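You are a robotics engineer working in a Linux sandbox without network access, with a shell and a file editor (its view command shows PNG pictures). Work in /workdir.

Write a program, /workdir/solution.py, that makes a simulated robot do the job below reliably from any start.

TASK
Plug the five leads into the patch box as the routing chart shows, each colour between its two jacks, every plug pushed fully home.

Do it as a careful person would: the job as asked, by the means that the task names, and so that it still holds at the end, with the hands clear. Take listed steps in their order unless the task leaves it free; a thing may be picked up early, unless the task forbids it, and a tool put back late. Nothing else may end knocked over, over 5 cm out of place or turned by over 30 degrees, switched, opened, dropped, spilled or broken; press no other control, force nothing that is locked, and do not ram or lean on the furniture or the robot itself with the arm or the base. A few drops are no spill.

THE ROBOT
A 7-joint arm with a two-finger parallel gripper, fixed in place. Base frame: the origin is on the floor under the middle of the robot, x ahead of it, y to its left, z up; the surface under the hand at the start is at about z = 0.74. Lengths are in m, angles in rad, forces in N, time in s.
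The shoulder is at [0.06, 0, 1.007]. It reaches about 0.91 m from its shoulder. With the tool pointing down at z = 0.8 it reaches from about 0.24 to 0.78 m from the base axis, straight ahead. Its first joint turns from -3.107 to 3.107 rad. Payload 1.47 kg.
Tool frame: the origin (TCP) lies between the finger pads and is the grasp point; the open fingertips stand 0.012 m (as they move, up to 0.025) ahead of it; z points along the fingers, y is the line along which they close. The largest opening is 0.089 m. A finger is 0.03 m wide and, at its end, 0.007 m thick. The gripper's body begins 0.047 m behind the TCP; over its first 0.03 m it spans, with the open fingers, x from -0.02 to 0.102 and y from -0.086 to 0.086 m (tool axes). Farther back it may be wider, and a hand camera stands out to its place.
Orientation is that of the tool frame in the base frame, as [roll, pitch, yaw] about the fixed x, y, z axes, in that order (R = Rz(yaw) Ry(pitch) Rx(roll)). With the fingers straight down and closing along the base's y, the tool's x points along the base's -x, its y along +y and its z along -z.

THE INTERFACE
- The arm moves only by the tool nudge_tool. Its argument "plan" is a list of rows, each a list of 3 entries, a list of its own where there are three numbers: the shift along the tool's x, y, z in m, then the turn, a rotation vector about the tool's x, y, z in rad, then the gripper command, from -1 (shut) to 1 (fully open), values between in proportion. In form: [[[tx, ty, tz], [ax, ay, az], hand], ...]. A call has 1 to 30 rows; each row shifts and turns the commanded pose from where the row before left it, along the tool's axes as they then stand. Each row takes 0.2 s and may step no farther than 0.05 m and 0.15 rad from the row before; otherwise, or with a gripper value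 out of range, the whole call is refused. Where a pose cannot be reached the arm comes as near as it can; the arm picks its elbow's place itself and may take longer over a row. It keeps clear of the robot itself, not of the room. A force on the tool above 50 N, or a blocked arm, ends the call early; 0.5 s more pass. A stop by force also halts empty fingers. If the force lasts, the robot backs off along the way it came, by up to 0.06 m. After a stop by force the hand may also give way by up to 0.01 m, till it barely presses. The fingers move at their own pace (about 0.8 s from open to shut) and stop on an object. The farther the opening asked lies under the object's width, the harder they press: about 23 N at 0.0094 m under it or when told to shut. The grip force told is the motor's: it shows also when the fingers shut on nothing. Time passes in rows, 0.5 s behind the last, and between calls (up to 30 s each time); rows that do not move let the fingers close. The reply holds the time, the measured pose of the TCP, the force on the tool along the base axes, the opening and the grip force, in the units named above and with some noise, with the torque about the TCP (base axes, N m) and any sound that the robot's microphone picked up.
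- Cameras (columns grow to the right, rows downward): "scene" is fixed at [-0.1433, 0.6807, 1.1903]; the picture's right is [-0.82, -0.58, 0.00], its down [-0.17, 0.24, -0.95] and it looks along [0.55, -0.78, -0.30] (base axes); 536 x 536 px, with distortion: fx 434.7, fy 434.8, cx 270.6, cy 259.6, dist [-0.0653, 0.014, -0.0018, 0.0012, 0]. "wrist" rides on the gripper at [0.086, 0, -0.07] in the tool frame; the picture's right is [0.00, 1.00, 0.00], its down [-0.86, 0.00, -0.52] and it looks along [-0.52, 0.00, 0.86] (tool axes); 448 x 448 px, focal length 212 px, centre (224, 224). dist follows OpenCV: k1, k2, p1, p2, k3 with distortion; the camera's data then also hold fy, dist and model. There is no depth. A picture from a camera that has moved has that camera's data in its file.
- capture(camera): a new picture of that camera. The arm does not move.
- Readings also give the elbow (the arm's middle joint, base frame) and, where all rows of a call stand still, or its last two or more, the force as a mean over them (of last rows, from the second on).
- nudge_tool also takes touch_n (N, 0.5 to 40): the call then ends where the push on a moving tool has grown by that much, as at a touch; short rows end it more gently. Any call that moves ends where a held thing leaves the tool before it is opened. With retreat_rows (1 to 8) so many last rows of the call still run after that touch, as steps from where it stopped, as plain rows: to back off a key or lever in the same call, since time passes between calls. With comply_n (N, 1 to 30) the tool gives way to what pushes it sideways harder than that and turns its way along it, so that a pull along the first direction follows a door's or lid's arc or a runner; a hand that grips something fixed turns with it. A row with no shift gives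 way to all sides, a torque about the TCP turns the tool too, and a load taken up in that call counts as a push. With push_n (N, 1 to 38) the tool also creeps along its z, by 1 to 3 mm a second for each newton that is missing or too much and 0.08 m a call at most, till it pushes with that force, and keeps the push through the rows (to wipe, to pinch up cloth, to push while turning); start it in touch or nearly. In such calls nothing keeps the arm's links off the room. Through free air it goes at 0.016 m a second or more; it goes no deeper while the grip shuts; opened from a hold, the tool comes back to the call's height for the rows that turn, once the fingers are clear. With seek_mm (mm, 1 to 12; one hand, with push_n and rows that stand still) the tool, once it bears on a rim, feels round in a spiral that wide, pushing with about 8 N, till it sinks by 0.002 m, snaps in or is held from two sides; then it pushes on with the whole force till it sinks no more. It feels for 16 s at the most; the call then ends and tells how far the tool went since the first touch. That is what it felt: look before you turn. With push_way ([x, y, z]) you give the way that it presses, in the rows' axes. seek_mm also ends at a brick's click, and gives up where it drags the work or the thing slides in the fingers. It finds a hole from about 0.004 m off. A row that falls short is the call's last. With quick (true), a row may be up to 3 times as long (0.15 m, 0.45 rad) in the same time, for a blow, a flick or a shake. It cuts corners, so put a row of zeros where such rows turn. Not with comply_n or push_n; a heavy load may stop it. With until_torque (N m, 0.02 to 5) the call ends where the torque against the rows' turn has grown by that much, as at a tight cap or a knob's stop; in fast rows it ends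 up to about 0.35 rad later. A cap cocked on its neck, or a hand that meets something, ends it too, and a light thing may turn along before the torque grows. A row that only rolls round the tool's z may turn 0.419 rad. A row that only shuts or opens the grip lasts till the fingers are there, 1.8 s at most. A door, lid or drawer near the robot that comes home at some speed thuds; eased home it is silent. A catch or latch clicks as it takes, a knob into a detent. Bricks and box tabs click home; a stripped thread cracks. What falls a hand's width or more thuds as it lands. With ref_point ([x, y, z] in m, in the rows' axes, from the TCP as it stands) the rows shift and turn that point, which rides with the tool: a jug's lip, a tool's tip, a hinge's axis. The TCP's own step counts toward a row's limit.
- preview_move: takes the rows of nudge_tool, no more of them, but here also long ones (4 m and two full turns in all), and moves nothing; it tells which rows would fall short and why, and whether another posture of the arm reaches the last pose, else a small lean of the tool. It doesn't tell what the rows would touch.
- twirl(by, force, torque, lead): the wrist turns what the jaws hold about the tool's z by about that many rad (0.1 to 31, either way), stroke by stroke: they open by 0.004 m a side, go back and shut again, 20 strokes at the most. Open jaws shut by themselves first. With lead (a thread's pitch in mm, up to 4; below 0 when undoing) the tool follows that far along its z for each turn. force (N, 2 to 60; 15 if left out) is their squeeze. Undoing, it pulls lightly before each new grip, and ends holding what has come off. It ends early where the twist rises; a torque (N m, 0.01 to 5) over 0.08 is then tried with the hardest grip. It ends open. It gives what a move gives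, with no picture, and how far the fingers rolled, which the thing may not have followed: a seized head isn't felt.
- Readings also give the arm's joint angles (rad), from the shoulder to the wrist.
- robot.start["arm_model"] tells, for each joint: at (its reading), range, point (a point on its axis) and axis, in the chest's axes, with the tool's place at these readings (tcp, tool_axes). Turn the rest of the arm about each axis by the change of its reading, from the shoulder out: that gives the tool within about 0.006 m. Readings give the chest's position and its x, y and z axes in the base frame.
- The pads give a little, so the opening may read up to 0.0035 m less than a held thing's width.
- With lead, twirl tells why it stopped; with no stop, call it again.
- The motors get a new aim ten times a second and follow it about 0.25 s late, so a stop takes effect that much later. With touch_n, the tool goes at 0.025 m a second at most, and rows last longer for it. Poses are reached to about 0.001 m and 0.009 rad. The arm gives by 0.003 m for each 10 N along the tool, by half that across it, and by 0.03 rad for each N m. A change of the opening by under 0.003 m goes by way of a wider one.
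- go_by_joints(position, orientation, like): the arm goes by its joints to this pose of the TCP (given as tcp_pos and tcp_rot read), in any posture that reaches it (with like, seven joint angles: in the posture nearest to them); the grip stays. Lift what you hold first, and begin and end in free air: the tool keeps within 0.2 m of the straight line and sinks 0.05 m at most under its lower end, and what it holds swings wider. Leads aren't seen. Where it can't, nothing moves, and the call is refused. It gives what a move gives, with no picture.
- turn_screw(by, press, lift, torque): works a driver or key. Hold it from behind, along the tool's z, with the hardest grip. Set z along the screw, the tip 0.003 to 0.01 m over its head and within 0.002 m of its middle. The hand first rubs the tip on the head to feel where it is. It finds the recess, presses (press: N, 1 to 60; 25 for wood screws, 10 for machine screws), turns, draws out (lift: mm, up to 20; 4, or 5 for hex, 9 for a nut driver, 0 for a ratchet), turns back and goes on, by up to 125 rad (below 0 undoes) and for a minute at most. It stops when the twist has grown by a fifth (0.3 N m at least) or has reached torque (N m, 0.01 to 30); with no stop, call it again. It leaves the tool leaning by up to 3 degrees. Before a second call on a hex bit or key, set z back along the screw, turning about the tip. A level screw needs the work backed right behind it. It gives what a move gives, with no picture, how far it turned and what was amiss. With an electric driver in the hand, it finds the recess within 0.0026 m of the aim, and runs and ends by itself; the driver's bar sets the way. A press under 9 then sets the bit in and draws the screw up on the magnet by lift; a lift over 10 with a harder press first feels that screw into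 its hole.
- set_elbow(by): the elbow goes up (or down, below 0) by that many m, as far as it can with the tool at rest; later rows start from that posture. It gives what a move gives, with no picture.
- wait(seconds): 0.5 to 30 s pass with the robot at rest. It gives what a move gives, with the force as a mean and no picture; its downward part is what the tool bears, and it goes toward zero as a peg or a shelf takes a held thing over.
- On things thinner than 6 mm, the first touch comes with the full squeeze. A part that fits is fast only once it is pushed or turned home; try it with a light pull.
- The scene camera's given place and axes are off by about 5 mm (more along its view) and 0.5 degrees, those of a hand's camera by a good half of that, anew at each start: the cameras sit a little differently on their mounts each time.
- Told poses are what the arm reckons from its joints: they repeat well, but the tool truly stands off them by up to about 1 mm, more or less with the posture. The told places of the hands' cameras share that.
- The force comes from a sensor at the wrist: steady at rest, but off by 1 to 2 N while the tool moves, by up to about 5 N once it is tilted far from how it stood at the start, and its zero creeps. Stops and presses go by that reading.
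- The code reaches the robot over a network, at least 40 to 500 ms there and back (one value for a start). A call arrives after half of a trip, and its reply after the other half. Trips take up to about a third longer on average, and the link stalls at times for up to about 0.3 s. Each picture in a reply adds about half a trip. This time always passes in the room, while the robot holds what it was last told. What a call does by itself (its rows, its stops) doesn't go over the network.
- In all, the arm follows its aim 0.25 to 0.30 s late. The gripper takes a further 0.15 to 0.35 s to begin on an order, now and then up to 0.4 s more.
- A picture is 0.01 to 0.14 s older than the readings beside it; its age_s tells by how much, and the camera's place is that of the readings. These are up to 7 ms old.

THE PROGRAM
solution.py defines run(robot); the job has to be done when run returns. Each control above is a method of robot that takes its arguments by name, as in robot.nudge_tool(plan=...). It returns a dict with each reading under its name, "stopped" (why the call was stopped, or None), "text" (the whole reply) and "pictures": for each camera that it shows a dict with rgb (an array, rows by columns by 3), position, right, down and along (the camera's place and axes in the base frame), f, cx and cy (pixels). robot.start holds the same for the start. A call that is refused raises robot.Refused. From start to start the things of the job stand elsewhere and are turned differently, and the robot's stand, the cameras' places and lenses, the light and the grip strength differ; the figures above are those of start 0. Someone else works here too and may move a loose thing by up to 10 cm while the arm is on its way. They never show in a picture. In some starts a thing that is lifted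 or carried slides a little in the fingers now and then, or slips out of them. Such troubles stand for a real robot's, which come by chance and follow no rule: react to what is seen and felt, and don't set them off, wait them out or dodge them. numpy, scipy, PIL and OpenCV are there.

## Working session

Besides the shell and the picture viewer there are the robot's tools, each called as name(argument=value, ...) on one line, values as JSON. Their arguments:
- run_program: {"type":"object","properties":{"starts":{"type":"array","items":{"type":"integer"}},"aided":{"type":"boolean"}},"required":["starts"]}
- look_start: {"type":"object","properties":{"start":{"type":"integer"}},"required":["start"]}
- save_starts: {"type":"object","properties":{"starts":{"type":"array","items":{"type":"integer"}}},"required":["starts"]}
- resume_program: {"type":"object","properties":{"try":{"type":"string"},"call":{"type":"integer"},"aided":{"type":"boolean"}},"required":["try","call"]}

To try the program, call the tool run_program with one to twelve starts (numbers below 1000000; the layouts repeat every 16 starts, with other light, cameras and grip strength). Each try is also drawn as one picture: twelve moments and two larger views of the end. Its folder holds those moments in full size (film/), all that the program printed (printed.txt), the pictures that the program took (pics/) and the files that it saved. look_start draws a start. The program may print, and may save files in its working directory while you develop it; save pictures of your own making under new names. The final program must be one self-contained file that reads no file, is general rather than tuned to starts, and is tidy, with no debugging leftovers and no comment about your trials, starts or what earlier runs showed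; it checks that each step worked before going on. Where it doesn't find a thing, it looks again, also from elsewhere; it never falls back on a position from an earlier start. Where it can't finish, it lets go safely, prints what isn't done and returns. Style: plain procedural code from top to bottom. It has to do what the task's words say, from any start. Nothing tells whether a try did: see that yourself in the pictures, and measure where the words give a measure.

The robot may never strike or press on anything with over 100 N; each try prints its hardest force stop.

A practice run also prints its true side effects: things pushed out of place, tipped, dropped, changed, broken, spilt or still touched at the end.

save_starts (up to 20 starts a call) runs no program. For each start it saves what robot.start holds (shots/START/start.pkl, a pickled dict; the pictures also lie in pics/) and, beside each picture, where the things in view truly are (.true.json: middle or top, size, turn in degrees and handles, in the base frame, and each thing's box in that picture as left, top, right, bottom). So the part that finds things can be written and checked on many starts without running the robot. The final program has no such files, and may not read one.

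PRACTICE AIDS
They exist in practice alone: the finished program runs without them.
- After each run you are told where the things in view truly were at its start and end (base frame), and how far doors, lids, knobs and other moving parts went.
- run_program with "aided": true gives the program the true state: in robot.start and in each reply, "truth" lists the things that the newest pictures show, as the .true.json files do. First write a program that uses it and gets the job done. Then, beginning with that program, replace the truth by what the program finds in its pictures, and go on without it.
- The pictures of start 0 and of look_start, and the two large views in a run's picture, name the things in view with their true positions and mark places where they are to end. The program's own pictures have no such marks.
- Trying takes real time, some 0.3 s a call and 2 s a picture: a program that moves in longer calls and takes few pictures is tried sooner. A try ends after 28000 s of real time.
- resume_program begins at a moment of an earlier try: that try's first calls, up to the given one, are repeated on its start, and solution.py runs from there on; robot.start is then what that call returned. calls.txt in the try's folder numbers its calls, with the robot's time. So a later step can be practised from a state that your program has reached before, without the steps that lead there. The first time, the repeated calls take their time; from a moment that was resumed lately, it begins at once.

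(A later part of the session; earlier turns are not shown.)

View /workdir/v/p.png

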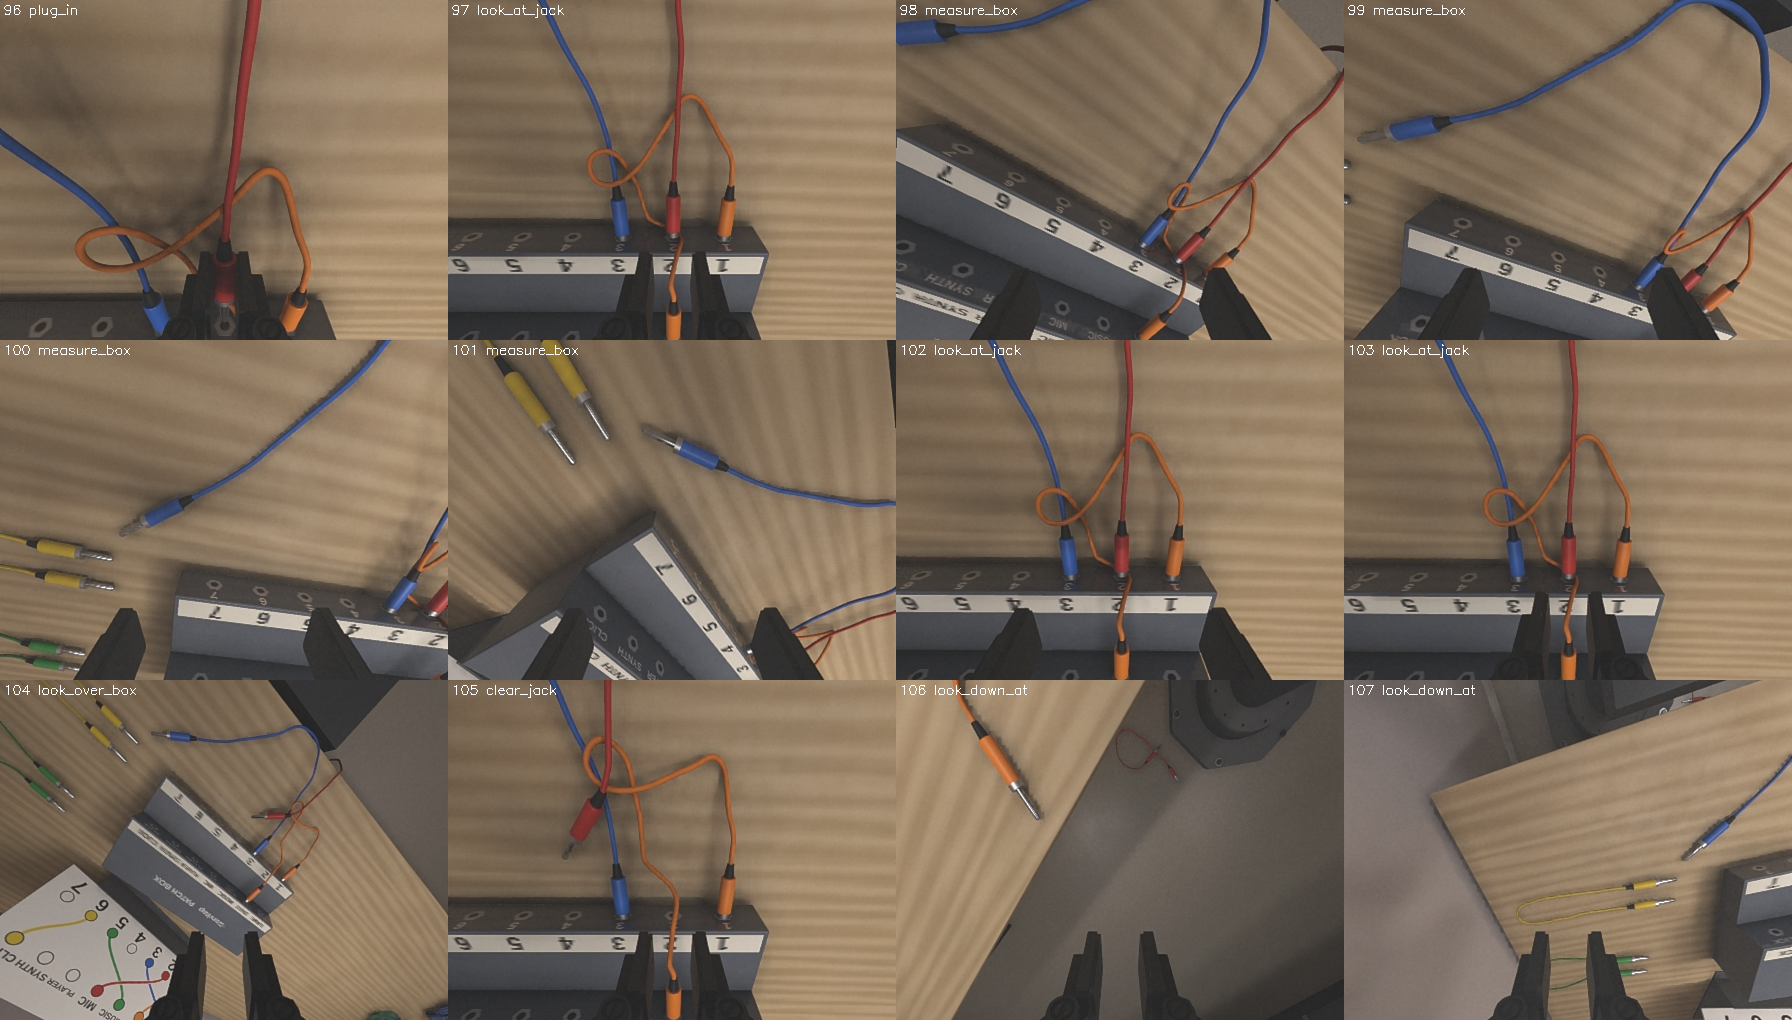

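```bash
cd /workdir && rm -rf dev_bak5 && cp -r dev dev_bak5 && bash dev/mkfinal.sh && grep -n "note(\|pickle\|truth\|# dev\|open(" solution.py; awk 'length>125' solution.py | head; sed -n '/^# -* taking a plug/,$p' solution.py
```

```text
built final
1331 solution.py
longest lines [(119, 488), (120, 305), (120, 614), (120, 1019), (120, 1211), (122, 43), (122, 152), (122, 682), (123, 636), (123, 734), (123, 923), (123, 1052)]
# ---------------------------------------------------------------- taking a plug

def grip_place(pose):
    return pose[:3] - GRIP_BACK * ahead(pose[3]) + GRIP_ABOVE * UP


def holding(job):
    return job.opening == 0 and job.widths[0] < job.reading["gripper_width"] < job.widths[1]


def grip_cost(job, pose):
    """How awkward a place is to grip at; from 1 on it is not worth trying."""
    place = grip_place(pose)
    radius = polar(place)[0]
    cost = 0.1 * radius + 30 * max(LEAST_RADIUS + 0.01 - radius, radius - farthest(place[2]) + 0.02, 0)
    cost += 100 * max(0.012 - clearance(job, place, tool_axes(pose[3])), 0)
    return cost + 0.3 * sum(np.linalg.norm(pose[:3] - other) < 0.015 for other in job.shunned)


def crowding(view, colour, pose):
    """How much lies beside a plug, where the fingers go, and across its barrel."""
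    others = np.max([view.tints[other] for other in COLOURS if other != colour], axis=0)
    lengths, fingers = np.linspace(-0.017, 0.013, 16), np.r_[-26:-9:2, 10:27:2] * 0.001
    beside = mean_round(view, np.maximum(others, view.tints[colour]), pose[None], lengths, fingers)
    across = mean_round(view, others, pose[None] + [0, 0, BARREL_RADIUS, 0, 0], lengths, [-0.002, 0, 0.002])
    return float(beside[0] + 2 * across[0])


def choose_plug(job, colour):
    """Looks closely at the loose plugs of a colour; gives the handiest one and the view of it, or None."""
    for effort in range(3):
        if effort:
            search(job, [colour], further=effort > 1)
        for known in sorted(job.loose[colour], key=lambda pose: grip_cost(job, pose)):
            view = look_down_at(job, known, known[2] - job.table + 0.15, known[3])
            if view:
                note_plugs(job, view)
                plugs = [(grip_cost(job, pose) + crowding(view, colour, pose), pose)
                         for pose in job.loose[colour] if in_plain_view(view, pose[:3])]
                cost, pose = min(plugs, key=lambda plug: plug[0], default=(1, None))
                if cost < 1:
                    return pose, view
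    return None


def let_go(job):
    """Opens the fingers and lifts the hand clear."""
    set_opening(job, PLUG_OPENING)
    slide(job, job.pos + 0.02 * UP, step=0.007)
    slide(job, within_reach(job.pos + 0.06 * UP), step=0.02)


def lower_fingers(job, place, heading):
    """Lowers the open fingers to a place; tells whether nothing kept them up."""
    if not travel(job, place + 0.02 * UP, heading, step=0.02, elbow_help=0.3):
        return False
    feel(job, place, 0.0016)
    return job.pos[2] < place[2] + 0.004


def grip(job, pose, widths=PLUG_WIDTHS):
    """Lowers the fingers round a plug or a cable and shuts them; tells whether they hold it."""
    place = grip_place(pose)
    front = place + 0.034 * ahead(pose[3])
    job.opening, job.widths, job.taken = PLUG_OPENING, widths, pose
    down = lower_fingers(job, place, pose[3])
    # Where something lies in the way, the fingers come down round the pin and push it aside as they slide back.
    if not down and clearance(job, front, tool_axes(pose[3])) > 0.005:
        slide(job, job.pos + 0.012 * UP)
        down = lower_fingers(job, front, pose[3]) and feel(job, np.append(place[:2], job.pos[2]), 0.002)
    job.grip_above = job.pos[2] - pose[2]
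    if down:
        set_opening(job, 0.0)
    if not holding(job):
        let_go(job)
    return holding(job)


def take_plug(job, colour):
    """Chooses a loose plug, checks its pose from just above it and takes it; tells whether it is held."""
    chosen = choose_plug(job, colour)
    if not chosen:
        job.misses[colour] = MOST_MISSES
        for jack in empty_jacks(job, colour):
            look_at_jack(job, colour, jack)
        return False
    pose, view = chosen
    if travel(job, grip_place(pose) + 0.05 * UP, pose[3]):
        views = [view, look(job)]
        free, free_score = fit_plug(views, colour, [pose], [0.002, 0.002, 0.002, 0.05, 0.06])
        flat, flat_score = fit_plug(views[1:], colour, [pose], [0.002, 0.002, 0, 0.05, 0])
        _, reversed_score = fit_plug(views[1:], colour, [pose + [0, 0, 0, np.pi, 0]], [0.002, 0.002, 0, 0.05, 0])
        sure = min(flat_score, free_score) > PLUG_SCORE and flat_score > reversed_score
        if sure and grip(job, free if free[2] > flat[2] + 0.003 else flat):
            job.loose[colour] = [other for other in job.loose[colour] if other is not pose]
            return True
    job.shunned.append(pose[:3])
    return False


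def take_cable(job, colour):
    """Takes a lead whose plugs cannot be gripped by a free stretch of its cable; tells whether it is held."""
    for place in [pose[:2] - CABLE_GRIP * ahead(pose[3])[:2] for pose in job.loose[colour]] + list(SEARCH_PLACES):
        view = look_down_at(job, place, 0.2, polar(place)[1] + 0.5)
        pose = next((pose for pose in find_cable(job, view, colour) if grip_cost(job, pose) < 0.3), None) if view else None
        if pose is not None:
            job.shunned.append(pose[:3])
            if travel(job, grip_place(pose) + 0.07 * UP, pose[3]) and grip(job, pose, CABLE_WIDTHS):
                return True
    return False


def draw_out(job, jack):
    """Pulls the held plug straight back out of a jack; tells whether it came free."""
    into, free = ahead(job.box.heading), force(job)
    target = within_reach(job.pos + ((entry_place(job, jack) - job.pos) @ into) * into)
    job.snapped.discard(jack)
    if slide(job, target, step=0.002, touch_n=JAM_FORCE) and holding(job) and (force(job) - free) @ into < SNAG_FORCE:
        job.filled.discard(jack)
        job.taken = np.array([*target, job.box.heading, 0.0])
        return True
    let_go(job)
    return False


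def unplug(job, colour, jack):
    """Takes a plug out of its jack again; tells whether it is held."""
    pose = seated_pose(job.box, jack)
    pose[:3] -= max(job.gaps.get(jack, 0), 0) * ahead(pose[3])
    job.opening = PLUG_OPENING
    if travel(job, grip_place(pose) + 0.08 * UP, pose[3]) and grip(job, pose) and draw_out(job, jack):
        return True
    look_at_jack(job, colour, jack)
    return False


# ---------------------------------------------------------------- carrying a lead

def entry_place(job, jack, slid=0.0, tilt=0.0):
    """Where the hand, pitched to make up for the plug's tilt, holds it just in front of a jack."""
    middle = seated_pose(job.box, jack)[:3] - (PIN_LENGTH + ENTRY_GAP) * ahead(job.box.heading) + ENTRY_RAISE * UP
    return middle - tool_axes(job.box.heading, -tilt) @ [-GRIP_BACK - slid, 0, job.grip_above]


def hang_heading(job, point, jack):
    """A heading near the radial one, on that side of the last joint's stop from which the jack is reached."""
    side = 1 if wrap(job.box.heading - polar(entry_place(job, jack))[1]) > 0.1 else -1
    return polar(point)[1] + 0.4 * side


def look_over_box(job):
    place = within_reach(from_frame(job.box, [0.0, -0.04, 0.42]))
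    travel(job, place, polar(place)[1] + 0.3)
    return look(job)


def take_stock(job):
    """Looks down on the desk, finds the box anew if it has moved, and notes how much bare wood is round each spot."""
    unwind(job)
    view = look_over_box(job)
    box, score = spot_box(view, job.table)
    moved = score > 0.6 and (np.linalg.norm(box.origin - job.box.origin) > 0.015
                             or abs(box.heading - job.box.heading) > 0.06)
    if moved or job.lost:
        get_bearings(job)
        view = look_over_box(job)
    grid = ground(job.table, ROOM_CELL)
    bare = (sample(view, bare_wood(view), grid) > 0.7) & (block_gap(job.box, BOX_BLOCKS, grid) > 0)
    job.room = cv2.distanceTransform(bare.astype(np.uint8), cv2.DIST_L2, 5) * ROOM_CELL


def drapes(job, colour):
    """The colours whose empty jacks this lead's cable would hang in front of, once both its plugs are in."""
    (_, lower), (_, upper) = job.routing[colour]
    first, last = sorted((lower + np.sign(lower - upper), upper))
    behind = {(0, column) for column in range(first, last + 1)} | {job.blocked.get(colour)}
    return [other for other, jacks in job.routing.items() if other != colour and behind & set(jacks) - job.filled]


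def resting_pose(job, colour):
    """A free place for a plug to lie, pointing away from the lead's lower jack and within the cable's span of it."""
    lower, upper = job.routing[colour]
    grid = ground(job.table + BARREL_RADIUS, ROOM_CELL)
    taken = [pose[:3] for poses in job.loose.values() for pose in poses] + job.shunned
    room = np.min([job.room] + [np.linalg.norm(grid - place, axis=2) - 0.04 for place in taken], axis=0)
    away = grid - from_frame(job.box, jack_local(lower) - [0.07, 0, 0])
    span, heading = np.linalg.norm(away, axis=2), np.arctan2(away[..., 1], away[..., 0])
    radius, bearing = polar(grid)
    arrival = bearing + (heading - bearing) % (2 * np.pi) + wrap(job.box.heading - heading)
    twisted = np.abs(arrival - polar(entry_place(job, upper))[1] - np.pi) > np.pi + CARRY_HELP
    in_front = np.clip((BOX_HALF_WIDTH + 0.1 - np.abs(to_frame(job.box, grid)[..., 1])) / 0.05, 0, 1)
    worth = np.minimum(room, 0.07) + 0.1 * np.minimum(room, 0.12)
    worth -= 0.01 * twisted + 0.01 * np.abs(bearing - polar(job.pos)[1])
    worth -= np.maximum(0.09 - block_gap(job.box, BOX_BLOCKS, grid), 0) + 0.05 * in_front * bool(drapes(job, colour))
    worth -= np.abs(span - np.clip(span, 0.2, CABLE_SPAN)) + np.abs(radius - np.clip(radius, 0.27, 0.5))
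    best = np.unravel_index(np.argmax(worth), worth.shape)
    return np.array([*grid[best], heading[best], 0.0])


def open_place(job):
    """A pose for the held cable: on bare wood nearby, and so far from the box and the edges that its plugs lie free."""
    grid = ground(job.table + BARREL_RADIUS, ROOM_CELL)
    inside = np.minimum(grid[..., :2] - job.desk.min(axis=0), job.desk.max(axis=0) - grid[..., :2]).min(axis=2)
    radius = polar(grid)[0]
    worth = 0.5 * np.minimum(job.room, 0.08) - 0.15 * np.linalg.norm(grid - job.pos, axis=2)
    worth += np.minimum(inside, OPEN_MARGIN) + np.minimum(block_gap(job.box, BOX_BLOCKS, grid), OPEN_MARGIN)
    worth -= np.abs(radius - np.clip(radius, 0.27, 0.55))
    return np.array([*grid[np.unravel_index(np.argmax(worth), worth.shape)], job.taken[3], 0.0])


def carry(job, target, heading, pitch=0.0, elbow_help=CARRY_HELP):
    """Lifts the held thing clear of the box and takes it to a target; gives up where its cable is caught."""
    clear = within_reach(np.append(job.pos[:2], job.table + CARRY_HEIGHT))
    for _ in range(3):
        if not holding(job):
            break
        if job.pos[2] > clear[2] - 0.01 or slide(job, clear, touch_n=SNAG_FORCE):
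            if travel(job, target, heading, pitch, 0.03, elbow_help, touch_n=SNAG_FORCE):
                return holding(job)
        elbow_help *= bool(job.reading["stopped"])
    return False


def above(job, point):
    return np.append(point[:2], job.table + CARRY_HEIGHT)


def side_of(job, colour, place):
    """1 for a place to the left of a lead's lower jack, -1 for one to its right."""
    return np.sign(to_frame(job.box, place[:3])[1] - jack_local(job.routing[colour][0])[1])


def lay_lead(job, colour):
    """Lifts the lead till it hangs free, and lays its far plug down on the way to the lower jack; tells whether it did."""
    job.loose[colour], job.crossed = [], {pair: value for pair, value in job.crossed.items() if colour not in pair}
    pose, jack = resting_pose(job, colour), job.routing[colour][0]
    radius, bearing = polar(np.maximum(job.pos, [job.desk[:, 0].min() + 0.19, job.wall + 0.25, 0]))
    top = SHOULDER * [1, 1, 0] + np.clip(radius, 0.38, 0.54) * ahead(bearing) + (job.table + HANG_LENGTH + 0.06) * UP
    tip = np.append(pose[:2], job.table) + 0.045 * ahead(pose[3])
    over = tip + HANG_BACK * ahead(hang_heading(job, tip, jack)) + HANG_LENGTH * UP
    if not carry(job, top, hang_heading(job, top, jack), HANG_PITCH, 0.15):
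        if holding(job) and job.reading["stopped"]:
            job.caught.add(colour)
        return False
    # Grazing the desk slowly stops the far plug from swinging; the slanting descent then tips it over, pin outward.
    for place, step in ((over + 0.06 * UP, 0.022), (over + 0.015 * UP, 0.012), (over - 0.012 * UP, 0.001),
                        (over - 0.1 * (ahead(pose[3]) + UP), 0.018)):
        travel(job, place, hang_heading(job, place, jack), HANG_PITCH, step)
        if not holding(job):
            return False
    job.loose[colour] = [pose]
    for other, poses in job.loose.items():
        waiting = other != colour and job.routing[other][0] in job.filled and poses
        if waiting and side_of(job, other, poses[0]) == side_of(job, colour, pose):
            job.crossed[other, colour] = 1.0
    return True


def draw_aside(job, colour):
    """Draws a half-plugged lead's slack out to the side, where its loop would otherwise lie on the robot's stand."""
    lower, upper = (jack_local(jack)[1] for jack in job.routing[colour])
    x, y, _ = from_frame(job.box, [-LOOP_REACH, (lower + upper) / 2, 0])
    if x < STAND_FRONT - 0.012 and abs(y) < STAND_HALF_WIDTH + 0.04:
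        side = side_of(job, colour, job.pos)
        place = from_frame(job.box, [-0.04, lower + side * TAUT_SPAN, 0.07])
        carry(job, np.maximum(place, [job.desk[:, 0].min() + 0.05, job.wall + 0.12, 0]), job.box.heading + side * 1.3)


def put_down(job, colour, spot=None):
    """Lays what is held on a spot of the desk, or else back where it came from, and lets go."""
    for pose in (resting_pose(job, colour) if spot is None else spot, job.taken):
        if carry(job, above(job, pose), pose[3]):
            job.loose[colour].append(pose)
            break
    if holding(job):
        feel(job, np.append(job.pos[:2], job.table + BARREL_RADIUS + GRIP_ABOVE), 0.005)
    let_go(job)


# ---------------------------------------------------------------- plugging in

def seated_plugs(job):
    return [(colour, jack) for colour, jacks in job.routing.items() for jack in jacks if jack in job.filled]


def box_in_place(job, view):
    """Whether enough nuts and seated plugs show where they should; follows a slight shift of the box."""
    gaps = [seating(view, job.box, colour, jack) for colour, jack in seated_plugs(job)]
    box, _, nuts = fit_box([view], job.box, job.mount, MOUNT_DOUBT / 100, 0.006)
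    if nuts >= 4 and np.linalg.norm(box.origin - job.box.origin) > 0.0015:
        job.box = box
    return nuts + sum(gap is not None and gap < 0.004 for gap in gaps) >= 3


def find_hole(job, entry):
    """Slides the pin from just in front of a jack well into it, feeling round for its mouth if need be."""
    into = ahead(job.box.heading)
    for width in (6, 10):
        slide(job, entry + (ENTRY_GAP + PIN_LENGTH - 0.008) * into, step=0.002, touch_n=6)
        if holding(job) and (job.pos - entry) @ into < ENTRY_GAP + 0.014:
            send(job, [(job.pos, job.axes)] * 5, push_n=15, seek_mm=width, push_way=(job.axes.T @ into).tolist())
            job.pos, job.axes = measured(job)
        depth = (job.pos - entry) @ into
        if not holding(job) or depth > ENTRY_GAP + 0.011:
            return holding(job)
        slide(job, job.pos - depth * into, step=0.003)
    return False


def push_home(job, home, free, snaps):
    """Pushes the held plug on till it has snapped in and bears firmly, or jams."""
    into = ahead(job.box.heading)
    advance = max((home - job.pos) @ into + 0.003, 0.004)
    for _ in range(10):
        slide(job, job.pos + advance * into, step=0.002, touch_n=30)
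        pressing, wanted = (free - force(job)) @ into, HOME_FORCE if job.snaps > snaps else JAM_FORCE
        if pressing > wanted or not holding(job) or (measured(job)[0] - home) @ into > MOST_OVERSHOOT:
            break
        advance = np.clip((HOME_FORCE + 1.5 - pressing) / PUSH_STIFFNESS, 0.0015, 0.005)
    ease(job)


def insert(job, jack, entry):
    """Pushes the held plug into a jack till it snaps in or jams, and lets go; keeps it if the hole is not found."""
    into, free, snaps = ahead(job.box.heading), force(job), job.snaps
    home = entry + (ENTRY_GAP + PIN_LENGTH) * into
    if find_hole(job, entry):
        push_home(job, home, free, snaps)
        job.filled.add(jack)
        job.gaps[jack] = (home - job.pos) @ into
        if job.snaps > snaps:
            job.snapped.add(jack)
            job.gaps[jack] = 0.0
    elif holding(job):
        job.jammed = jack
        return
    let_go(job)


def plug_in(job, colour, jack):
    """Brings the held plug to a jack, checks the box's place and the plug's seat in the fingers, and inserts it."""
    if not carry(job, above(job, entry_place(job, jack)), job.box.heading):
        return
    view = look(job)
    job.lost = not box_in_place(job, view)
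    slid, tilt = plug_in_hand(view, colour, *measured(job), job.grip_above)
    if job.lost or abs(slid) > MOST_SLIDE or abs(tilt) > MOST_TILT:
        return
    tilt *= abs(tilt) > 0.04
    entry = entry_place(job, jack, slid, tilt)
    if (travel(job, above(job, entry) - 0.02 * UP, job.box.heading, -tilt, 0.02, 1.0)
            and feel(job, entry + 0.006 * UP, 0.005)
            and travel(job, entry, job.box.heading, -tilt, 0.004, 1.0) and holding(job)):
        insert(job, jack, entry)


def look_at_jack(job, colour, jack):
    """Notes whether a jack is filled and how far its plug stands out, looking from other sides when in doubt."""
    place, gaps = grip_place(seated_pose(job.box, jack)), []
    for shift in ((0.0, 0.0, 0.08), (-0.025, -0.035, 0.1), (0.025, 0.035, 0.1)):
        travel(job, place + frame_axes(job.box) @ shift, job.box.heading, elbow_help=CARRY_HELP)
        view = look(job)
        gap = seating(view, job.box, colour, jack)
        if gap is not None:
            gaps.append(gap)
            job.filled.add(jack)
            job.gaps[jack] = min(gaps)
            if gap <= MOST_GAP:
                return
        elif not gaps and jack in dict(find_nuts(view, job.box, 0.004)):
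            job.filled.discard(jack)
            job.snapped.discard(jack)
            return


def check_jack(job, colour, jack):
    """Looks at a jack and tells whether its plug is home. One that is not is inserted anew, or else laid aside."""
    look_at_jack(job, colour, jack)
    if jack in job.filled and not is_home(job, jack):
        measure_box(job)
        look_at_jack(job, colour, jack)
    if jack in job.filled and not is_home(job, jack) and unplug(job, colour, jack):
        insert(job, jack, entry_place(job, jack))
        if not holding(job):
            look_at_jack(job, colour, jack)
        if holding(job) or jack in job.filled - job.snapped and unplug(job, colour, jack):
            job.jammed = jack
            put_down(job, colour)
    return is_home(job, jack)


def clear_jack(job, colour, jack):
    """Unplugs the upper end of the lead whose cable hangs before a jack, and lays it aside till that jack is filled."""
    pose = seated_pose(job.box, jack)
    travel(job, grip_place(pose) + 0.08 * UP, pose[3], elbow_help=CARRY_HELP)
    view = look(job)
    lengths, offsets = np.linspace(-0.01, 0.023, 12), np.linspace(-0.01, 0.01, 9)
    shares = {other: mean_round(view, view.tints[other], pose[None], lengths, offsets)[0]
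              for other, (_, upper) in job.routing.items() if other != colour and upper in job.filled}
    other = max(shares, key=shares.get, default=None)
    if other and shares[other] > 0.03 and unplug(job, other, job.routing[other][1]):
        job.blocked[other] = jack
        put_down(job, other)


def is_home(job, jack):
    return jack in job.snapped and job.gaps.get(jack, 0) <= MOST_GAP


# ---------------------------------------------------------------- the job

def fetch(job, colour):
    """Takes a lead by a loose plug or, after repeated misses, by a seated one; tells whether it is held.

    A lead that cannot be taken by either is drawn out into the open by its cable, for the next attempt.
    """
    if job.misses[colour] < MOST_MISSES:
        return take_plug(job, colour)
    job.misses[colour] = 0
    job.shunned += [pose[:3] for pose in job.loose[colour]]
    if any(unplug(job, colour, jack) for jack in job.routing[colour] if jack in job.filled):
        return True
    if take_cable(job, colour):
        job.loose[colour] = []
        put_down(job, colour, open_place(job))
    return False


def do_step(job, colour):
    """Fetches a plug of the colour and plugs it into the lead's first empty jack; tells whether it is in."""
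    take_stock(job)
    if job.jammed == empty_jacks(job, colour)[0]:
        clear_jack(job, colour, job.jammed)
        job.jammed = None
    if not fetch(job, colour):
        return False
    jack, *further = empty_jacks(job, colour)
    if further and colour not in job.caught:
        job.misses[colour] = 0
        if lay_lead(job, colour):
            plug_in(job, colour, jack)
    else:
        job.caught.discard(colour)
        draw_aside(job, colour)
        plug_in(job, colour, jack)
    if holding(job):
        put_down(job, colour)
        return False
    if job.opening == 0:
        let_go(job)
    check_jack(job, colour, jack)
    return jack in job.filled


def lies_on(job, upper, under):
    return job.crossed.get((under, upper), 0) > max(0.45, job.crossed.get((upper, under), 0))


def next_colour(job):
    """The lead to work on next, or None: leads on top go first, and no cable is draped before an empty jack."""
    pending = [colour for colour in COLOURS if empty_jacks(job, colour) and job.setbacks[colour] < MOST_SETBACKS]
    begun = [colour for colour in pending if len(empty_jacks(job, colour)) == 1]
    awaited = [other for colour in begun for other in drapes(job, colour)]
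    awaited += [other for colour in awaited for other in pending if lies_on(job, other, colour)]

    def rank(colour):
        covered = any(lies_on(job, other, colour) for other in pending)
        nearest = min([polar(pose[:3])[0] for pose in job.loose[colour]], default=1)
        if colour in begun:
            return bool(drapes(job, colour)) + 0.5 * covered, 0
        if colour in awaited and job.setbacks[colour] < MOST_SETBACKS / 2:
            return 0.1 + 0.2 * covered, nearest
        return 2 + 2 * covered + job.setbacks[colour] // 2, nearest

    return min(pending, key=rank, default=None)


def plug_all(job):
    """Works till a last look finds all plugs home, or no more can be done."""
    for _ in range(4):
        while colour := next_colour(job):
            if do_step(job, colour):
                job.misses[colour] = 0
            else:
                job.misses[colour] += 1
                job.setbacks[colour] += 1
        take_stock(job)
        left_to_right = sorted(seated_plugs(job), key=lambda plug: plug[1][::-1])
        if all([check_jack(job, colour, jack) for colour, jack in left_to_right]):
            return


def finish(job):
    """Lifts the hand well clear and tells how the job stands."""
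    place = within_reach(np.array([0.36, 0.05, job.table + 0.4]))
    travel(job, place, polar(place)[1] + 0.3)
    undone = [f"the {colour} plug is not home in {('lower', 'upper')[tier]} jack {column + 1}"
              for colour, jacks in job.routing.items() for tier, column in jacks if not is_home(job, (tier, column))]
    if undone or not job.routing:
        print("Not done:", "; ".join(undone) or "no lead is plugged in")
    else:
        print("All five leads are plugged in.")


def run(robot):
    job = new_job(robot)
    try:
        get_bearings(job)
        search(job, COLOURS)
        plug_all(job)
    except Stuck as reason:
        print("Cannot go on:", reason)
    finish(job)
```

run_program(starts=[5008,6017,7026,8035,9044,10053,11062,12071,13080,14089,15098,16107])

```text
start 5008: the program ran to its end; ended at 1759 s after 698 calls; force stops 0; side effects: none; picture: runs/043_start5008/film.png
truly, at the start (base frame, m): blue lead middle [0.479, -0.317, 0.742]; blue plug middle [0.47, -0.171, 0.746], turned -6.0 degrees; blue plug middle [0.509, -0.18, 0.746], turned 174.0 degrees; orange lead middle [0.301, -0.177, 0.743]; orange plug middle [0.278, -0.046, 0.746], turned -158.0 degrees; orange plug middle [0.316, -0.033, 0.746], turned -148.0 degrees; green lead middle [0.586, -0.33, 0.745]; green plug middle [0.588, -0.188, 0.746], turned 177.0 degrees; green plug middle [0.633, -0.197, 0.746], turned 155.0 degrees; red lead middle [0.334, -0.296, 0.742]; red plug middle [0.322, -0.153, 0.747], turned -10.0 degrees; red plug middle [0.361, -0.155, 0.746], turned -157.0 degrees; yellow lead middle [0.41, -0.334, 0.742]; yellow plug middle [0.392, -0.192, 0.746], turned -169.0 degrees; yellow plug middle [0.432, -0.192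, 0.746], turned -136.0 degrees
truly, at the end (base frame, m): blue lead middle [0.341, 0.118, 0.794]; blue plug middle [0.391, 0.128, 0.766], turned 88.0 degrees; blue plug middle [0.476, 0.219, 0.818], turned -93.0 degrees; orange lead middle [0.335, 0.258, 0.768]; orange plug middle [0.396, 0.224, 0.766], turned 86.0 degrees; orange plug middle [0.473, 0.172, 0.818], turned 96.0 degrees; green lead middle [0.359, 0.023, 0.786]; green plug middle [0.471, 0.123, 0.818], turned 89.0 degrees; green plug middle [0.386, 0.032, 0.766], turned 86.0 degrees; red lead middle [0.31, 0.103, 0.782]; red plug middle [0.393, 0.176, 0.766], turned 88.0 degrees; red plug middle [0.468, 0.076, 0.818], turned -96.0 degrees; yellow lead middle [0.325, -0.079, 0.762]; yellow plug middle [0.46, -0.068, 0.818], turned 87.0 degrees; yellow plug middle [0.383, -0.016, 0.766], turned 87.0 degrees; patch box middle [0.499, 0.074, 0.792], turned -93.0 degrees
All five leads are plugged in.

start 6017: the program ran to its end; ended at 962 s after 391 calls; force stops 0; side effects: none; picture: runs/043_start6017/film.png
truly, at the start (base frame, m): blue lead middle [0.592, -0.313, 0.742]; blue plug middle [0.572, -0.171, 0.746], turned -10.0 degrees; blue plug middle [0.612, -0.171, 0.746], turned -5.0 degrees; orange lead middle [0.312, -0.335, 0.742]; orange plug middle [0.328, -0.193, 0.746], turned 170.0 degrees; orange plug middle [0.366, -0.203, 0.746], turned -166.0 degrees; green lead middle [0.693, -0.29, 0.742]; green plug middle [0.69, -0.147, 0.746], turned -14.0 degrees; green plug middle [0.73, -0.152, 0.746], turned -178.0 degrees; red lead middle [0.395, -0.335, 0.742]; red plug middle [0.417, -0.194, 0.746], turned -23.0 degrees; red plug middle [0.455, -0.205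, 0.746], turned -171.0 degrees; yellow lead middle [0.525, -0.3, 0.742]; yellow plug middle [0.502, -0.159, 0.746], turned -174.0 degrees; yellow plug middle [0.542, -0.158, 0.746], turned -143.0 degrees; patch box middle [0.588, 0.154, 0.792], turned -83.0 degrees
truly, at the end (base frame, m): blue lead middle [0.392, 0.27, 0.774]; blue plug middle [0.539, 0.293, 0.818], turned 109.0 degrees; blue plug middle [0.472, 0.188, 0.766], turned -96.0 degrees; orange lead middle [0.426, 0.21, 0.77]; orange plug middle [0.545, 0.246, 0.818], turned -82.0 degrees; orange plug middle [0.459, 0.283, 0.766], turned -83.0 degrees; green lead middle [0.425, 0.086, 0.773]; green plug middle [0.484, 0.093, 0.766], turned -91.0 degrees; green plug middle [0.551, 0.198, 0.818], turned 98.0 degrees; red lead middle [0.416, 0.234, 0.773]; red plug middle [0.466, 0.235, 0.766], turned -82.0 degrees; red plug middle [0.557, 0.151, 0.818], turned 96.0 degrees; yellow lead middle [0.41, -0.016, 0.772]; yellow plug middle [0.49, 0.045, 0.766], turned -88.0 degrees; yellow plug middle [0.576, 0.008, 0.818], turned -80.0 degrees; patch box middle [0.588, 0.154, 0.792], turned -83.0 degrees
All five leads are plugged in.

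start 7026: the program ran to its end; ended at 1084 s after 477 calls; force stops 0; side effects: none; picture: runs/043_start7026/film.png
truly, at the start (base frame, m): blue lead middle [0.545, -0.397, 0.742]; blue plug middle [0.524, -0.258, 0.746], turned -1.0 degrees; blue plug middle [0.564, -0.256, 0.746], turned 0.0 degrees; orange lead middle [0.311, -0.297, 0.742]; orange plug middle [0.296, -0.155, 0.746], turned -177.0 degrees; orange plug middle [0.336, -0.156, 0.746], turned -147.0 degrees; green lead middle [0.672, -0.374, 0.742]; green plug middle [0.681, -0.231, 0.746], turned -19.0 degrees; green plug middle [0.72, -0.239, 0.746], turned 177.0 degrees; red lead middle [0.396, -0.373, 0.742]; red plug middle [0.374, -0.231, 0.746], turned -5.0 degrees; red plug middle [0.414, -0.23, 0.746], turned -153.0 degrees; yellow lead middle [0.483, -0.395, 0.742]; yellow plug middle [0.45, -0.255, 0.746], turned -166.0 degrees; yellow plug middle [0.49, -0.251, 0.746], turned -118.0 degrees
truly, at the end (base frame, m): blue lead middle [0.339, 0.149, 0.776]; blue plug middle [0.489, 0.18, 0.818], turned -87.0 degrees; blue plug middle [0.421, 0.075, 0.766], turned 104.0 degrees; orange lead middle [0.343, 0.183, 0.766]; orange plug middle [0.409, 0.17, 0.766], turned 96.0 degrees; orange plug middle [0.495, 0.132, 0.818], turned -82.0 degrees; green lead middle [0.342, 0.031, 0.79]; green plug middle [0.434, -0.021, 0.766], turned 98.0 degrees; green plug middle [0.501, 0.085, 0.818], turned 98.0 degrees; red lead middle [0.358, 0.024, 0.771]; red plug middle [0.415, 0.122, 0.766], turned 109.0 degrees; red plug middle [0.507, 0.037, 0.818], turned 102.0 degrees; yellow lead middle [0.36, -0.132, 0.769]; yellow plug middle [0.44, -0.068, 0.766],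 turned 102.0 degrees; yellow plug middle [0.525, -0.106, 0.818], turned -84.0 degrees; patch box middle [0.538, 0.041, 0.792], turned -83.0 degrees
All five leads are plugged in.

start 8035: the program ran to its end; ended at 1006 s after 399 calls; force stops 0; side effects: none; picture: runs/043_start8035/film.png
truly, at the start (base frame, m): blue lead middle [0.503, -0.25, 0.742]; blue plug middle [0.474, -0.109, 0.746], turned -5.0 degrees; blue plug middle [0.514, -0.107, 0.746], turned -3.0 degrees; orange lead middle [0.236, -0.296, 0.742]; orange plug middle [0.235, -0.152, 0.746], turned 174.0 degrees; orange plug middle [0.275, -0.158, 0.746], turned -25.0 degrees; green lead middle [0.64, -0.279, 0.742]; green plug middle [0.589, -0.145, 0.746], turned 6.0 degrees; green plug middle [0.628, -0.136, 0.746], turned -158.0 degrees; red lead middle [0.25, -0.184, 0.747]; red plug middle [0.265, -0.047, 0.746], turned 179.0 degrees; red plug middle [0.308, -0.053, 0.746], turned 154.0 degrees; yellow lead middle [0.394, -0.248, 0.742]; yellow plug middle [0.393, -0.105, 0.746], turned 178.0 degrees; yellow plug middle [0.433, -0.11, 0.746], turned -152.0 degrees; patch box middle [0.473, 0.145, 0.792], turned -97.0 degrees
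truly, at the end (base frame, m): blue lead middle [0.307, 0.301, 0.772]; blue plug middle [0.369, 0.207, 0.766], turned -110.0 degrees; blue plug middle [0.461, 0.292, 0.818], turned -98.0 degrees; orange lead middle [0.305, 0.241, 0.766]; orange plug middle [0.455, 0.244, 0.818], turned 87.0 degrees; orange plug middle [0.381, 0.302, 0.766], turned -102.0 degrees; green lead middle [0.29, 0.13, 0.778]; green plug middle [0.357, 0.111, 0.766], turned -99.0 degrees; green plug middle [0.449, 0.196, 0.818], turned -97.0 degrees; red lead middle [0.299, 0.245, 0.773]; red plug middle [0.375, 0.254, 0.766], turned 82.0 degrees; red plug middle [0.443, 0.149, 0.818], turned -97.0 degrees; yellow lead middle [0.329, 0.065, 0.79]; yellow plug middle [0.351, 0.064, 0.766], turned -96.0 degrees; yellow plug middle [0.425, 0.006, 0.818], turned 83.0 degrees; patch box middle [0.473, 0.145, 0.792], turned -97.0 degrees
All five leads are plugged in.

start 9044: the program ran to its end; ended at 1007 s after 390 calls; force stops 0; side effects: none; picture: runs/043_start9044/film.png
truly, at the start (base frame, m): blue lead middle [0.475, -0.242, 0.742]; blue plug middle [0.473, -0.098, 0.746], turned -16.0 degrees; blue plug middle [0.513, -0.104, 0.746], turned -14.0 degrees; orange lead middle [0.223, -0.15, 0.742]; orange plug middle [0.245, -0.008, 0.746], turned 168.0 degrees; orange plug middle [0.284, -0.02, 0.746], turned -162.0 degrees; green lead middle [0.563, -0.305, 0.742]; green plug middle [0.552, -0.165, 0.746], turned -11.0 degrees; green plug middle [0.592, -0.17, 0.746], turned 176.0 degrees; red lead middle [0.342, -0.261, 0.742]; red plug middle [0.315, -0.12, 0.746], turned -8.0 degrees; red plug middle [0.355, -0.118, 0.746], turned -151.0 degrees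; yellow lead middle [0.399, -0.252, 0.742]; yellow plug middle [0.389, -0.109, 0.746], turned -179.0 degrees; yellow plug middle [0.429, -0.112, 0.746], turned -169.0 degrees
truly, at the end (base frame, m): blue lead middle [0.31, 0.272, 0.778]; blue plug middle [0.389, 0.232, 0.766], turned 97.0 degrees; blue plug middle [0.471, 0.326, 0.818], turned -91.0 degrees; orange lead middle [0.327, 0.255, 0.766]; orange plug middle [0.47, 0.278, 0.818], turned -96.0 degrees; orange plug middle [0.391, 0.328, 0.766], turned 113.0 degrees; green lead middle [0.326, 0.153, 0.783]; green plug middle [0.387, 0.136, 0.766], turned -108.0 degrees; green plug middle [0.469, 0.23, 0.818], turned 89.0 degrees; red lead middle [0.32, 0.19, 0.772]; red plug middle [0.39, 0.28, 0.766], turned -99.0 degrees; red plug middle [0.468, 0.182, 0.818], turned 115.0 degrees; yellow lead middle [0.333, 0.05, 0.775]; yellow plug middle [0.386, 0.088, 0.766], turned -91.0 degrees; yellow plug middle [0.465, 0.038, 0.818], turned -91.0 degrees; patch box middle [0.499, 0.182, 0.792], turned -91.0 degrees
All five leads are plugged in.

start 10053: the program ran to its end; ended at 936 s after 393 calls; force stops 0; side effects: none; picture: runs/043_start10053/film.png
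truly, at the start (base frame, m): blue lead middle [0.531, -0.371, 0.742]; blue plug middle [0.518, -0.228, 0.746], turned -13.0 degrees; blue plug middle [0.558, -0.23, 0.746], turned -12.0 degrees; orange lead middle [0.301, -0.294, 0.742]; orange plug middle [0.275, -0.153, 0.746], turned -173.0 degrees; orange plug middle [0.315, -0.152, 0.746], turned -143.0 degrees; green lead middle [0.762, -0.34, 0.742]; green plug middle [0.709, -0.206, 0.746], turned 7.0 degrees; green plug middle [0.747, -0.197, 0.746], turned -157.0 degrees; red lead middle [0.368, -0.346, 0.742]; red plug middle [0.356, -0.203, 0.746], turned -10.0 degrees; red plug middle [0.396, -0.205, 0.746], turned -154.0 degrees; yellow lead middle [0.461, -0.405, 0.743]; yellow plug middle [0.441, -0.265, 0.746], turned 174.0 degrees; yellow plug middle [0.481, -0.271, 0.746], turned 178.0 degrees
truly, at the end (base frame, m): blue lead middle [0.274, 0.143, 0.772]; blue plug middle [0.37, 0.08, 0.766], turned -89.0 degrees; blue plug middle [0.43, 0.19, 0.818], turned -79.0 degrees; orange lead middle [0.284, 0.16, 0.778]; orange plug middle [0.439, 0.143, 0.818], turned 102.0 degrees; orange plug middle [0.351, 0.174, 0.766], turned -80.0 degrees; green lead middle [0.333, -0.025, 0.783]; green plug middle [0.389, -0.014, 0.766], turned -81.0 degrees; green plug middle [0.449, 0.095, 0.818], turned -79.0 degrees; red lead middle [0.308, 0.125, 0.773]; red plug middle [0.361, 0.127, 0.766], turned -81.0 degrees; red plug middle [0.458, 0.049, 0.818], turned -78.0 degrees; yellow lead middle [0.328, -0.123, 0.773]; yellow plug middle [0.398, -0.061, 0.766], turned -83.0 degrees; yellow plug middle [0.486, -0.093, 0.818], turned -78.0 degrees; patch box middle [0.488, 0.054, 0.792], turned -79.0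 degrees
All five leads are plugged in.

start 11062: the program ran to its end; ended at 1001 s after 383 calls; force stops 0; side effects: none; picture: runs/043_start11062/film.png
truly, at the start (base frame, m): blue lead middle [0.558, -0.281, 0.742]; blue plug middle [0.524, -0.141, 0.746], turned -3.0 degrees; blue plug middle [0.563, -0.137, 0.746], turned 0.0 degrees; orange lead middle [0.344, -0.191, 0.744]; orange plug middle [0.282, -0.065, 0.746], turned -153.0 degrees; orange plug middle [0.319, -0.048, 0.746], turned -153.0 degrees; green lead middle [0.646, -0.29, 0.742]; green plug middle [0.652, -0.147, 0.746], turned -17.0 degrees; green plug middle [0.691, -0.154, 0.746], turned 179.0 degrees; red lead middle [0.389, -0.278, 0.742]; red plug middle [0.372, -0.135, 0.746], turned -8.0 degrees; red plug middle [0.412, -0.136, 0.746], turned -140.0 degrees; yellow lead middle [0.459, -0.275, 0.742]; yellow plug middle [0.442, -0.133, 0.746], turned -172.0 degrees; yellow plug middle [0.482, -0.134, 0.746], turned -139.0 degrees; patch box middle [0.519, 0.133, 0.792], turned -85.0 degrees
truly, at the end (base frame, m): blue lead middle [0.321, 0.24, 0.773]; blue plug middle [0.404, 0.171, 0.766], turned -89.0 degrees; blue plug middle [0.475, 0.273, 0.818], turned -85.0 degrees; orange lead middle [0.328, 0.286, 0.768]; orange plug middle [0.48, 0.226, 0.818], turned 97.0 degrees; orange plug middle [0.396, 0.266, 0.766], turned -170.0 degrees; green lead middle [0.36, 0.073, 0.782]; green plug middle [0.413, 0.075, 0.766], turned 161.0 degrees; green plug middle [0.484, 0.178, 0.818], turned -85.0 degrees; red lead middle [0.328, 0.137, 0.773]; red plug middle [0.4, 0.218, 0.766], turned -95.0 degrees; red plug middle [0.488, 0.13, 0.818],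 turned 96.0 degrees; yellow lead middle [0.334, -0.03, 0.77]; yellow plug middle [0.417, 0.027, 0.766], turned 105.0 degrees; yellow plug middle [0.501, -0.013, 0.818], turned -86.0 degrees; patch box middle [0.519, 0.133, 0.792], turned -85.0 degrees
All five leads are plugged in.

start 12071: the program ran to its end; ended at 986 s after 370 calls; force stops 0; side effects: none; picture: runs/043_start12071/film.png
truly, at the start (base frame, m): blue lead middle [0.502, -0.392, 0.742]; blue plug middle [0.472, -0.251, 0.746], turned -5.0 degrees; blue plug middle [0.512, -0.249, 0.746], turned -15.0 degrees; orange lead middle [0.258, -0.342, 0.742]; orange plug middle [0.242, -0.2, 0.746], turned -177.0 degrees; orange plug middle [0.282, -0.201, 0.746], turned -146.0 degrees; green lead middle [0.599, -0.305, 0.742]; green plug middle [0.604, -0.162, 0.746], turned -17.0 degrees; green plug middle [0.643, -0.169, 0.746], turned 179.0 degrees; red lead middle [0.337, -0.377, 0.742]; red plug middle [0.321, -0.235, 0.746], turned -8.0 degrees; red plug middle [0.361, -0.236, 0.746], turned -156.0 degrees; yellow lead middle [0.41, -0.374, 0.742]; yellow plug middle [0.398, -0.231, 0.746], turned -178.0 degrees; yellow plug middle [0.438, -0.233, 0.746], turned -148.0 degrees
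truly, at the end (base frame, m): blue lead middle [0.245, 0.118, 0.776]; blue plug middle [0.328, 0.101, 0.766], turned -83.0 degrees; blue plug middle [0.392, 0.209, 0.818], turned -80.0 degrees; orange lead middle [0.273, 0.233, 0.763]; orange plug middle [0.313, 0.196, 0.766], turned -82.0 degrees; orange plug middle [0.399, 0.161, 0.818], turned -80.0 degrees; green lead middle [0.258, 0.08, 0.771]; green plug middle [0.343, 0.006, 0.766], turned -82.0 degrees; green plug middle [0.407, 0.114, 0.818], turned -81.0 degrees; red lead middle [0.268, 0.141, 0.773]; red plug middle [0.32, 0.149, 0.766], turned -80.0 degrees; red plug middle [0.415, 0.067, 0.818], turned 97.0 degrees; yellow lead middle [0.272, -0.102, 0.771]; yellow plug middle [0.351, -0.041, 0.766], turned -82.0 degrees; yellow plug middle [0.437, -0.075, 0.818], turned -81.0 degrees; patch box middle [0.445, 0.072, 0.792], turned -81.0 degrees
All five leads are plugged in.

start 13080: the program ran to its end; ended at 1076 s after 385 calls; force stops 0; side effects: none; picture: runs/043_start13080/film.png
truly, at the start (base frame, m): blue lead middle [0.496, -0.472, 0.742]; blue plug middle [0.472, -0.33, 0.746], turned -7.0 degrees; blue plug middle [0.512, -0.329, 0.746], turned -4.0 degrees; orange lead middle [0.221, -0.48, 0.742]; orange plug middle [0.216, -0.337, 0.746], turned 179.0 degrees; orange plug middle [0.255, -0.341, 0.746], turned -151.0 degrees; green lead middle [0.621, -0.435, 0.742]; green plug middle [0.643, -0.293, 0.746], turned -24.0 degrees; green plug middle [0.682, -0.305, 0.746], turned 172.0 degrees; red lead middle [0.34, -0.498, 0.742]; red plug middle [0.317, -0.356, 0.746], turned -5.0 degrees; red plug middle [0.357, -0.358, 0.746], turned -174.0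 degrees; yellow lead middle [0.418, -0.463, 0.742]; yellow plug middle [0.398, -0.321, 0.746], turned -175.0 degrees; yellow plug middle [0.438, -0.321, 0.746], turned -80.0 degrees; patch box middle [0.434, -0.059, 0.792], turned -113.0 degrees
truly, at the end (base frame, m): blue lead middle [0.295, 0.051, 0.777]; blue plug middle [0.351, 0.029, 0.766], turned -116.0 degrees; blue plug middle [0.462, 0.085, 0.818], turned -115.0 degrees; orange lead middle [0.301, 0.068, 0.777]; orange plug middle [0.388, 0.117, 0.766], turned 70.0 degrees; orange plug middle [0.443, 0.041, 0.818], turned 71.0 degrees; green lead middle [0.27, 0.053, 0.782]; green plug middle [0.313, -0.059, 0.766], turned 66.0 degrees; green plug middle [0.424, -0.003, 0.818], turned 60.0 degrees; red lead middle [0.269, 0.025, 0.771]; red plug middle [0.369, 0.073, 0.766], turned -115.0 degrees; red plug middle [0.405, -0.047, 0.818], turned 69.0 degrees; yellow lead middle [0.235, -0.14, 0.771]; yellow plug middle [0.294, -0.104, 0.766], turned -115.0 degrees; yellow plug middle [0.349, -0.179, 0.818], turned -114.0 degrees; patch box middle [0.434, -0.059, 0.792], turned -113.0 degrees
All five leads are plugged in.

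start 14089: the program ran to its end; ended at 944 s after 389 calls; force stops 0; side effects: none; picture: runs/043_start14089/film.png
truly, at the start (base frame, m): blue lead middle [0.483, -0.322, 0.742]; blue plug middle [0.469, -0.179, 0.746], turned -10.0 degrees; blue plug middle [0.509, -0.18, 0.746], turned -8.0 degrees; orange lead middle [0.259, -0.191, 0.744]; orange plug middle [0.229, -0.052, 0.746], turned -176.0 degrees; orange plug middle [0.269, -0.051, 0.746], turned -111.0 degrees; green lead middle [0.552, -0.344, 0.742]; green plug middle [0.556, -0.2, 0.746], turned -17.0 degrees; green plug middle [0.596, -0.207, 0.746], turned -180.0 degrees; red lead middle [0.25, -0.302, 0.742]; red plug middle [0.236, -0.159, 0.746], turned -13.0 degrees; red plug middle [0.276, -0.16, 0.747], turned -179.0 degrees; yellow lead middle [0.383, -0.308, 0.742]; yellow plug middle [0.348, -0.169, 0.746], turned -169.0 degrees; yellow plug middle [0.388, -0.165, 0.746], turned -139.0 degrees; patch box middle [0.459, 0.105, 0.792], turned -103.0 degrees
truly, at the end (base frame, m): blue lead middle [0.308, 0.191, 0.773]; blue plug middle [0.362, 0.177, 0.766], turned 85.0 degrees; blue plug middle [0.461, 0.252, 0.818], turned -103.0 degrees; orange lead middle [0.288, 0.232, 0.777]; orange plug middle [0.45, 0.206, 0.818], turned 76.0 degrees; orange plug middle [0.383, 0.27, 0.766], turned -113.0 degrees; green lead middle [0.278, 0.104, 0.777]; green plug middle [0.34, 0.083, 0.766], turned -112.0 degrees; green plug middle [0.44, 0.159, 0.818], turned -103.0 degrees; red lead middle [0.341, 0.248, 0.774]; red plug middle [0.373, 0.224, 0.766], turned -104.0 degrees; red plug middle [0.429, 0.112, 0.818], turned -103.0 degrees; yellow lead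 middle [0.311, 0.045, 0.796]; yellow plug middle [0.329, 0.037, 0.766], turned -106.0 degrees; yellow plug middle [0.396, -0.028, 0.818], turned 77.0 degrees; patch box middle [0.459, 0.105, 0.792], turned -103.0 degrees
All five leads are plugged in.

start 15098: the program ran to its end; ended at 1039 s after 379 calls; force stops 0; side effects: none; picture: runs/043_start15098/film.png
truly, at the start (base frame, m): blue lead middle [0.576, -0.324, 0.742]; blue plug middle [0.572, -0.18, 0.746], turned -15.0 degrees; blue plug middle [0.612, -0.185, 0.746], turned -12.0 degrees; orange lead middle [0.403, -0.195, 0.744]; orange plug middle [0.348, -0.075, 0.746], turned -143.0 degrees; orange plug middle [0.381, -0.053, 0.746], turned -143.0 degrees; green lead middle [0.75, -0.296, 0.742]; green plug middle [0.684, -0.169, 0.746], turned 13.0 degrees; green plug middle [0.721, -0.155, 0.746], turned -152.0 degrees; red lead middle [0.441, -0.313, 0.742]; red plug middle [0.427, -0.17, 0.746], turned -5.0 degrees; red plug middle [0.467, -0.172, 0.746], turned -148.0 degrees; yellow lead middle [0.518, -0.313, 0.742]; yellow plug middle [0.498, -0.171, 0.746], turned -175.0 degrees; yellow plug middle [0.538, -0.171, 0.746], turned -80.0 degrees
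truly, at the end (base frame, m): blue lead middle [0.403, 0.172, 0.772]; blue plug middle [0.544, 0.265, 0.818], turned 94.0 degrees; blue plug middle [0.472, 0.164, 0.766], turned 95.0 degrees; orange lead middle [0.393, 0.276, 0.767]; orange plug middle [0.465, 0.26, 0.766], turned 90.0 degrees; orange plug middle [0.548, 0.218, 0.818], turned 100.0 degrees; green lead middle [0.42, 0.065, 0.774]; green plug middle [0.478, 0.068, 0.766], turned 95.0 degrees; green plug middle [0.551, 0.17, 0.818], turned 95.0 degrees; red lead middle [0.384, 0.136, 0.771]; red plug middle [0.468, 0.212, 0.766], turned 104.0 degrees; red plug middle [0.555, 0.122, 0.818], turned -86.0 degrees; yellow lead middle [0.398, -0.034, 0.772]; yellow plug middle [0.482, 0.02, 0.766], turned 97.0 degrees; yellow plug middle [0.565, -0.022, 0.818], turned -85.0 degrees; patch box middle [0.586, 0.124, 0.792], turned -86.0 degrees
All five leads are plugged in.

start 16107: the program ran to its end; ended at 1283 s after 536 calls; force stops 0; side effects: none; picture: runs/043_start16107/film.png
truly, at the start (base frame, m): blue lead middle [0.594, -0.309, 0.743]; blue plug middle [0.556, -0.18, 0.746], turned -180.0 degrees; blue plug middle [0.616, -0.156, 0.747], turned 20.0 degrees; orange lead middle [0.349, -0.33, 0.742]; orange plug middle [0.327, -0.189, 0.746], turned -167.0 degrees; orange plug middle [0.367, -0.188, 0.746], turned -134.0 degrees; green lead middle [0.631, -0.22, 0.743]; green plug middle [0.688, -0.087, 0.746], turned 146.0 degrees; green plug middle [0.722, -0.11, 0.746], turned 152.0 degrees; red lead middle [0.279, -0.177, 0.734]; red plug middle [0.33, -0.044, 0.746], turned 149.0 degrees; red plug middle [0.364, -0.064, 0.746], turned 149.0 degrees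; yellow lead middle [0.462, -0.271, 0.742]; yellow plug middle [0.425, -0.132, 0.746], turned -168.0 degrees; yellow plug middle [0.465, -0.128, 0.746], turned -138.0 degrees
truly, at the end (base frame, m): blue lead middle [0.353, 0.176, 0.778]; blue plug middle [0.424, 0.165, 0.766], turned 88.0 degrees; blue plug middle [0.507, 0.259, 0.818], turned -91.0 degrees; orange lead middle [0.346, 0.198, 0.765]; orange plug middle [0.427, 0.261, 0.766], turned 92.0 degrees; orange plug middle [0.506, 0.211, 0.818], turned -92.0 degrees; green lead middle [0.352, 0.148, 0.783]; green plug middle [0.422, 0.069, 0.766], turned -89.0 degrees; green plug middle [0.504, 0.164, 0.818], turned 89.0 degrees; red lead middle [0.355, 0.189, 0.789]; red plug middle [0.426, 0.213, 0.766], turned 89.0 degrees; red plug middle [0.503, 0.115, 0.818], turned -92.0 degrees; yellow lead middle [0.338, -0.041, 0.767]; yellow plug middle [0.421, 0.021, 0.766], turned 90.0 degrees; yellow plug middle [0.5, -0.029, 0.818], turned -93.0 degrees; patch box middle [0.534, 0.115, 0.792], turned -91.0 degrees
All five leads are plugged in.
```

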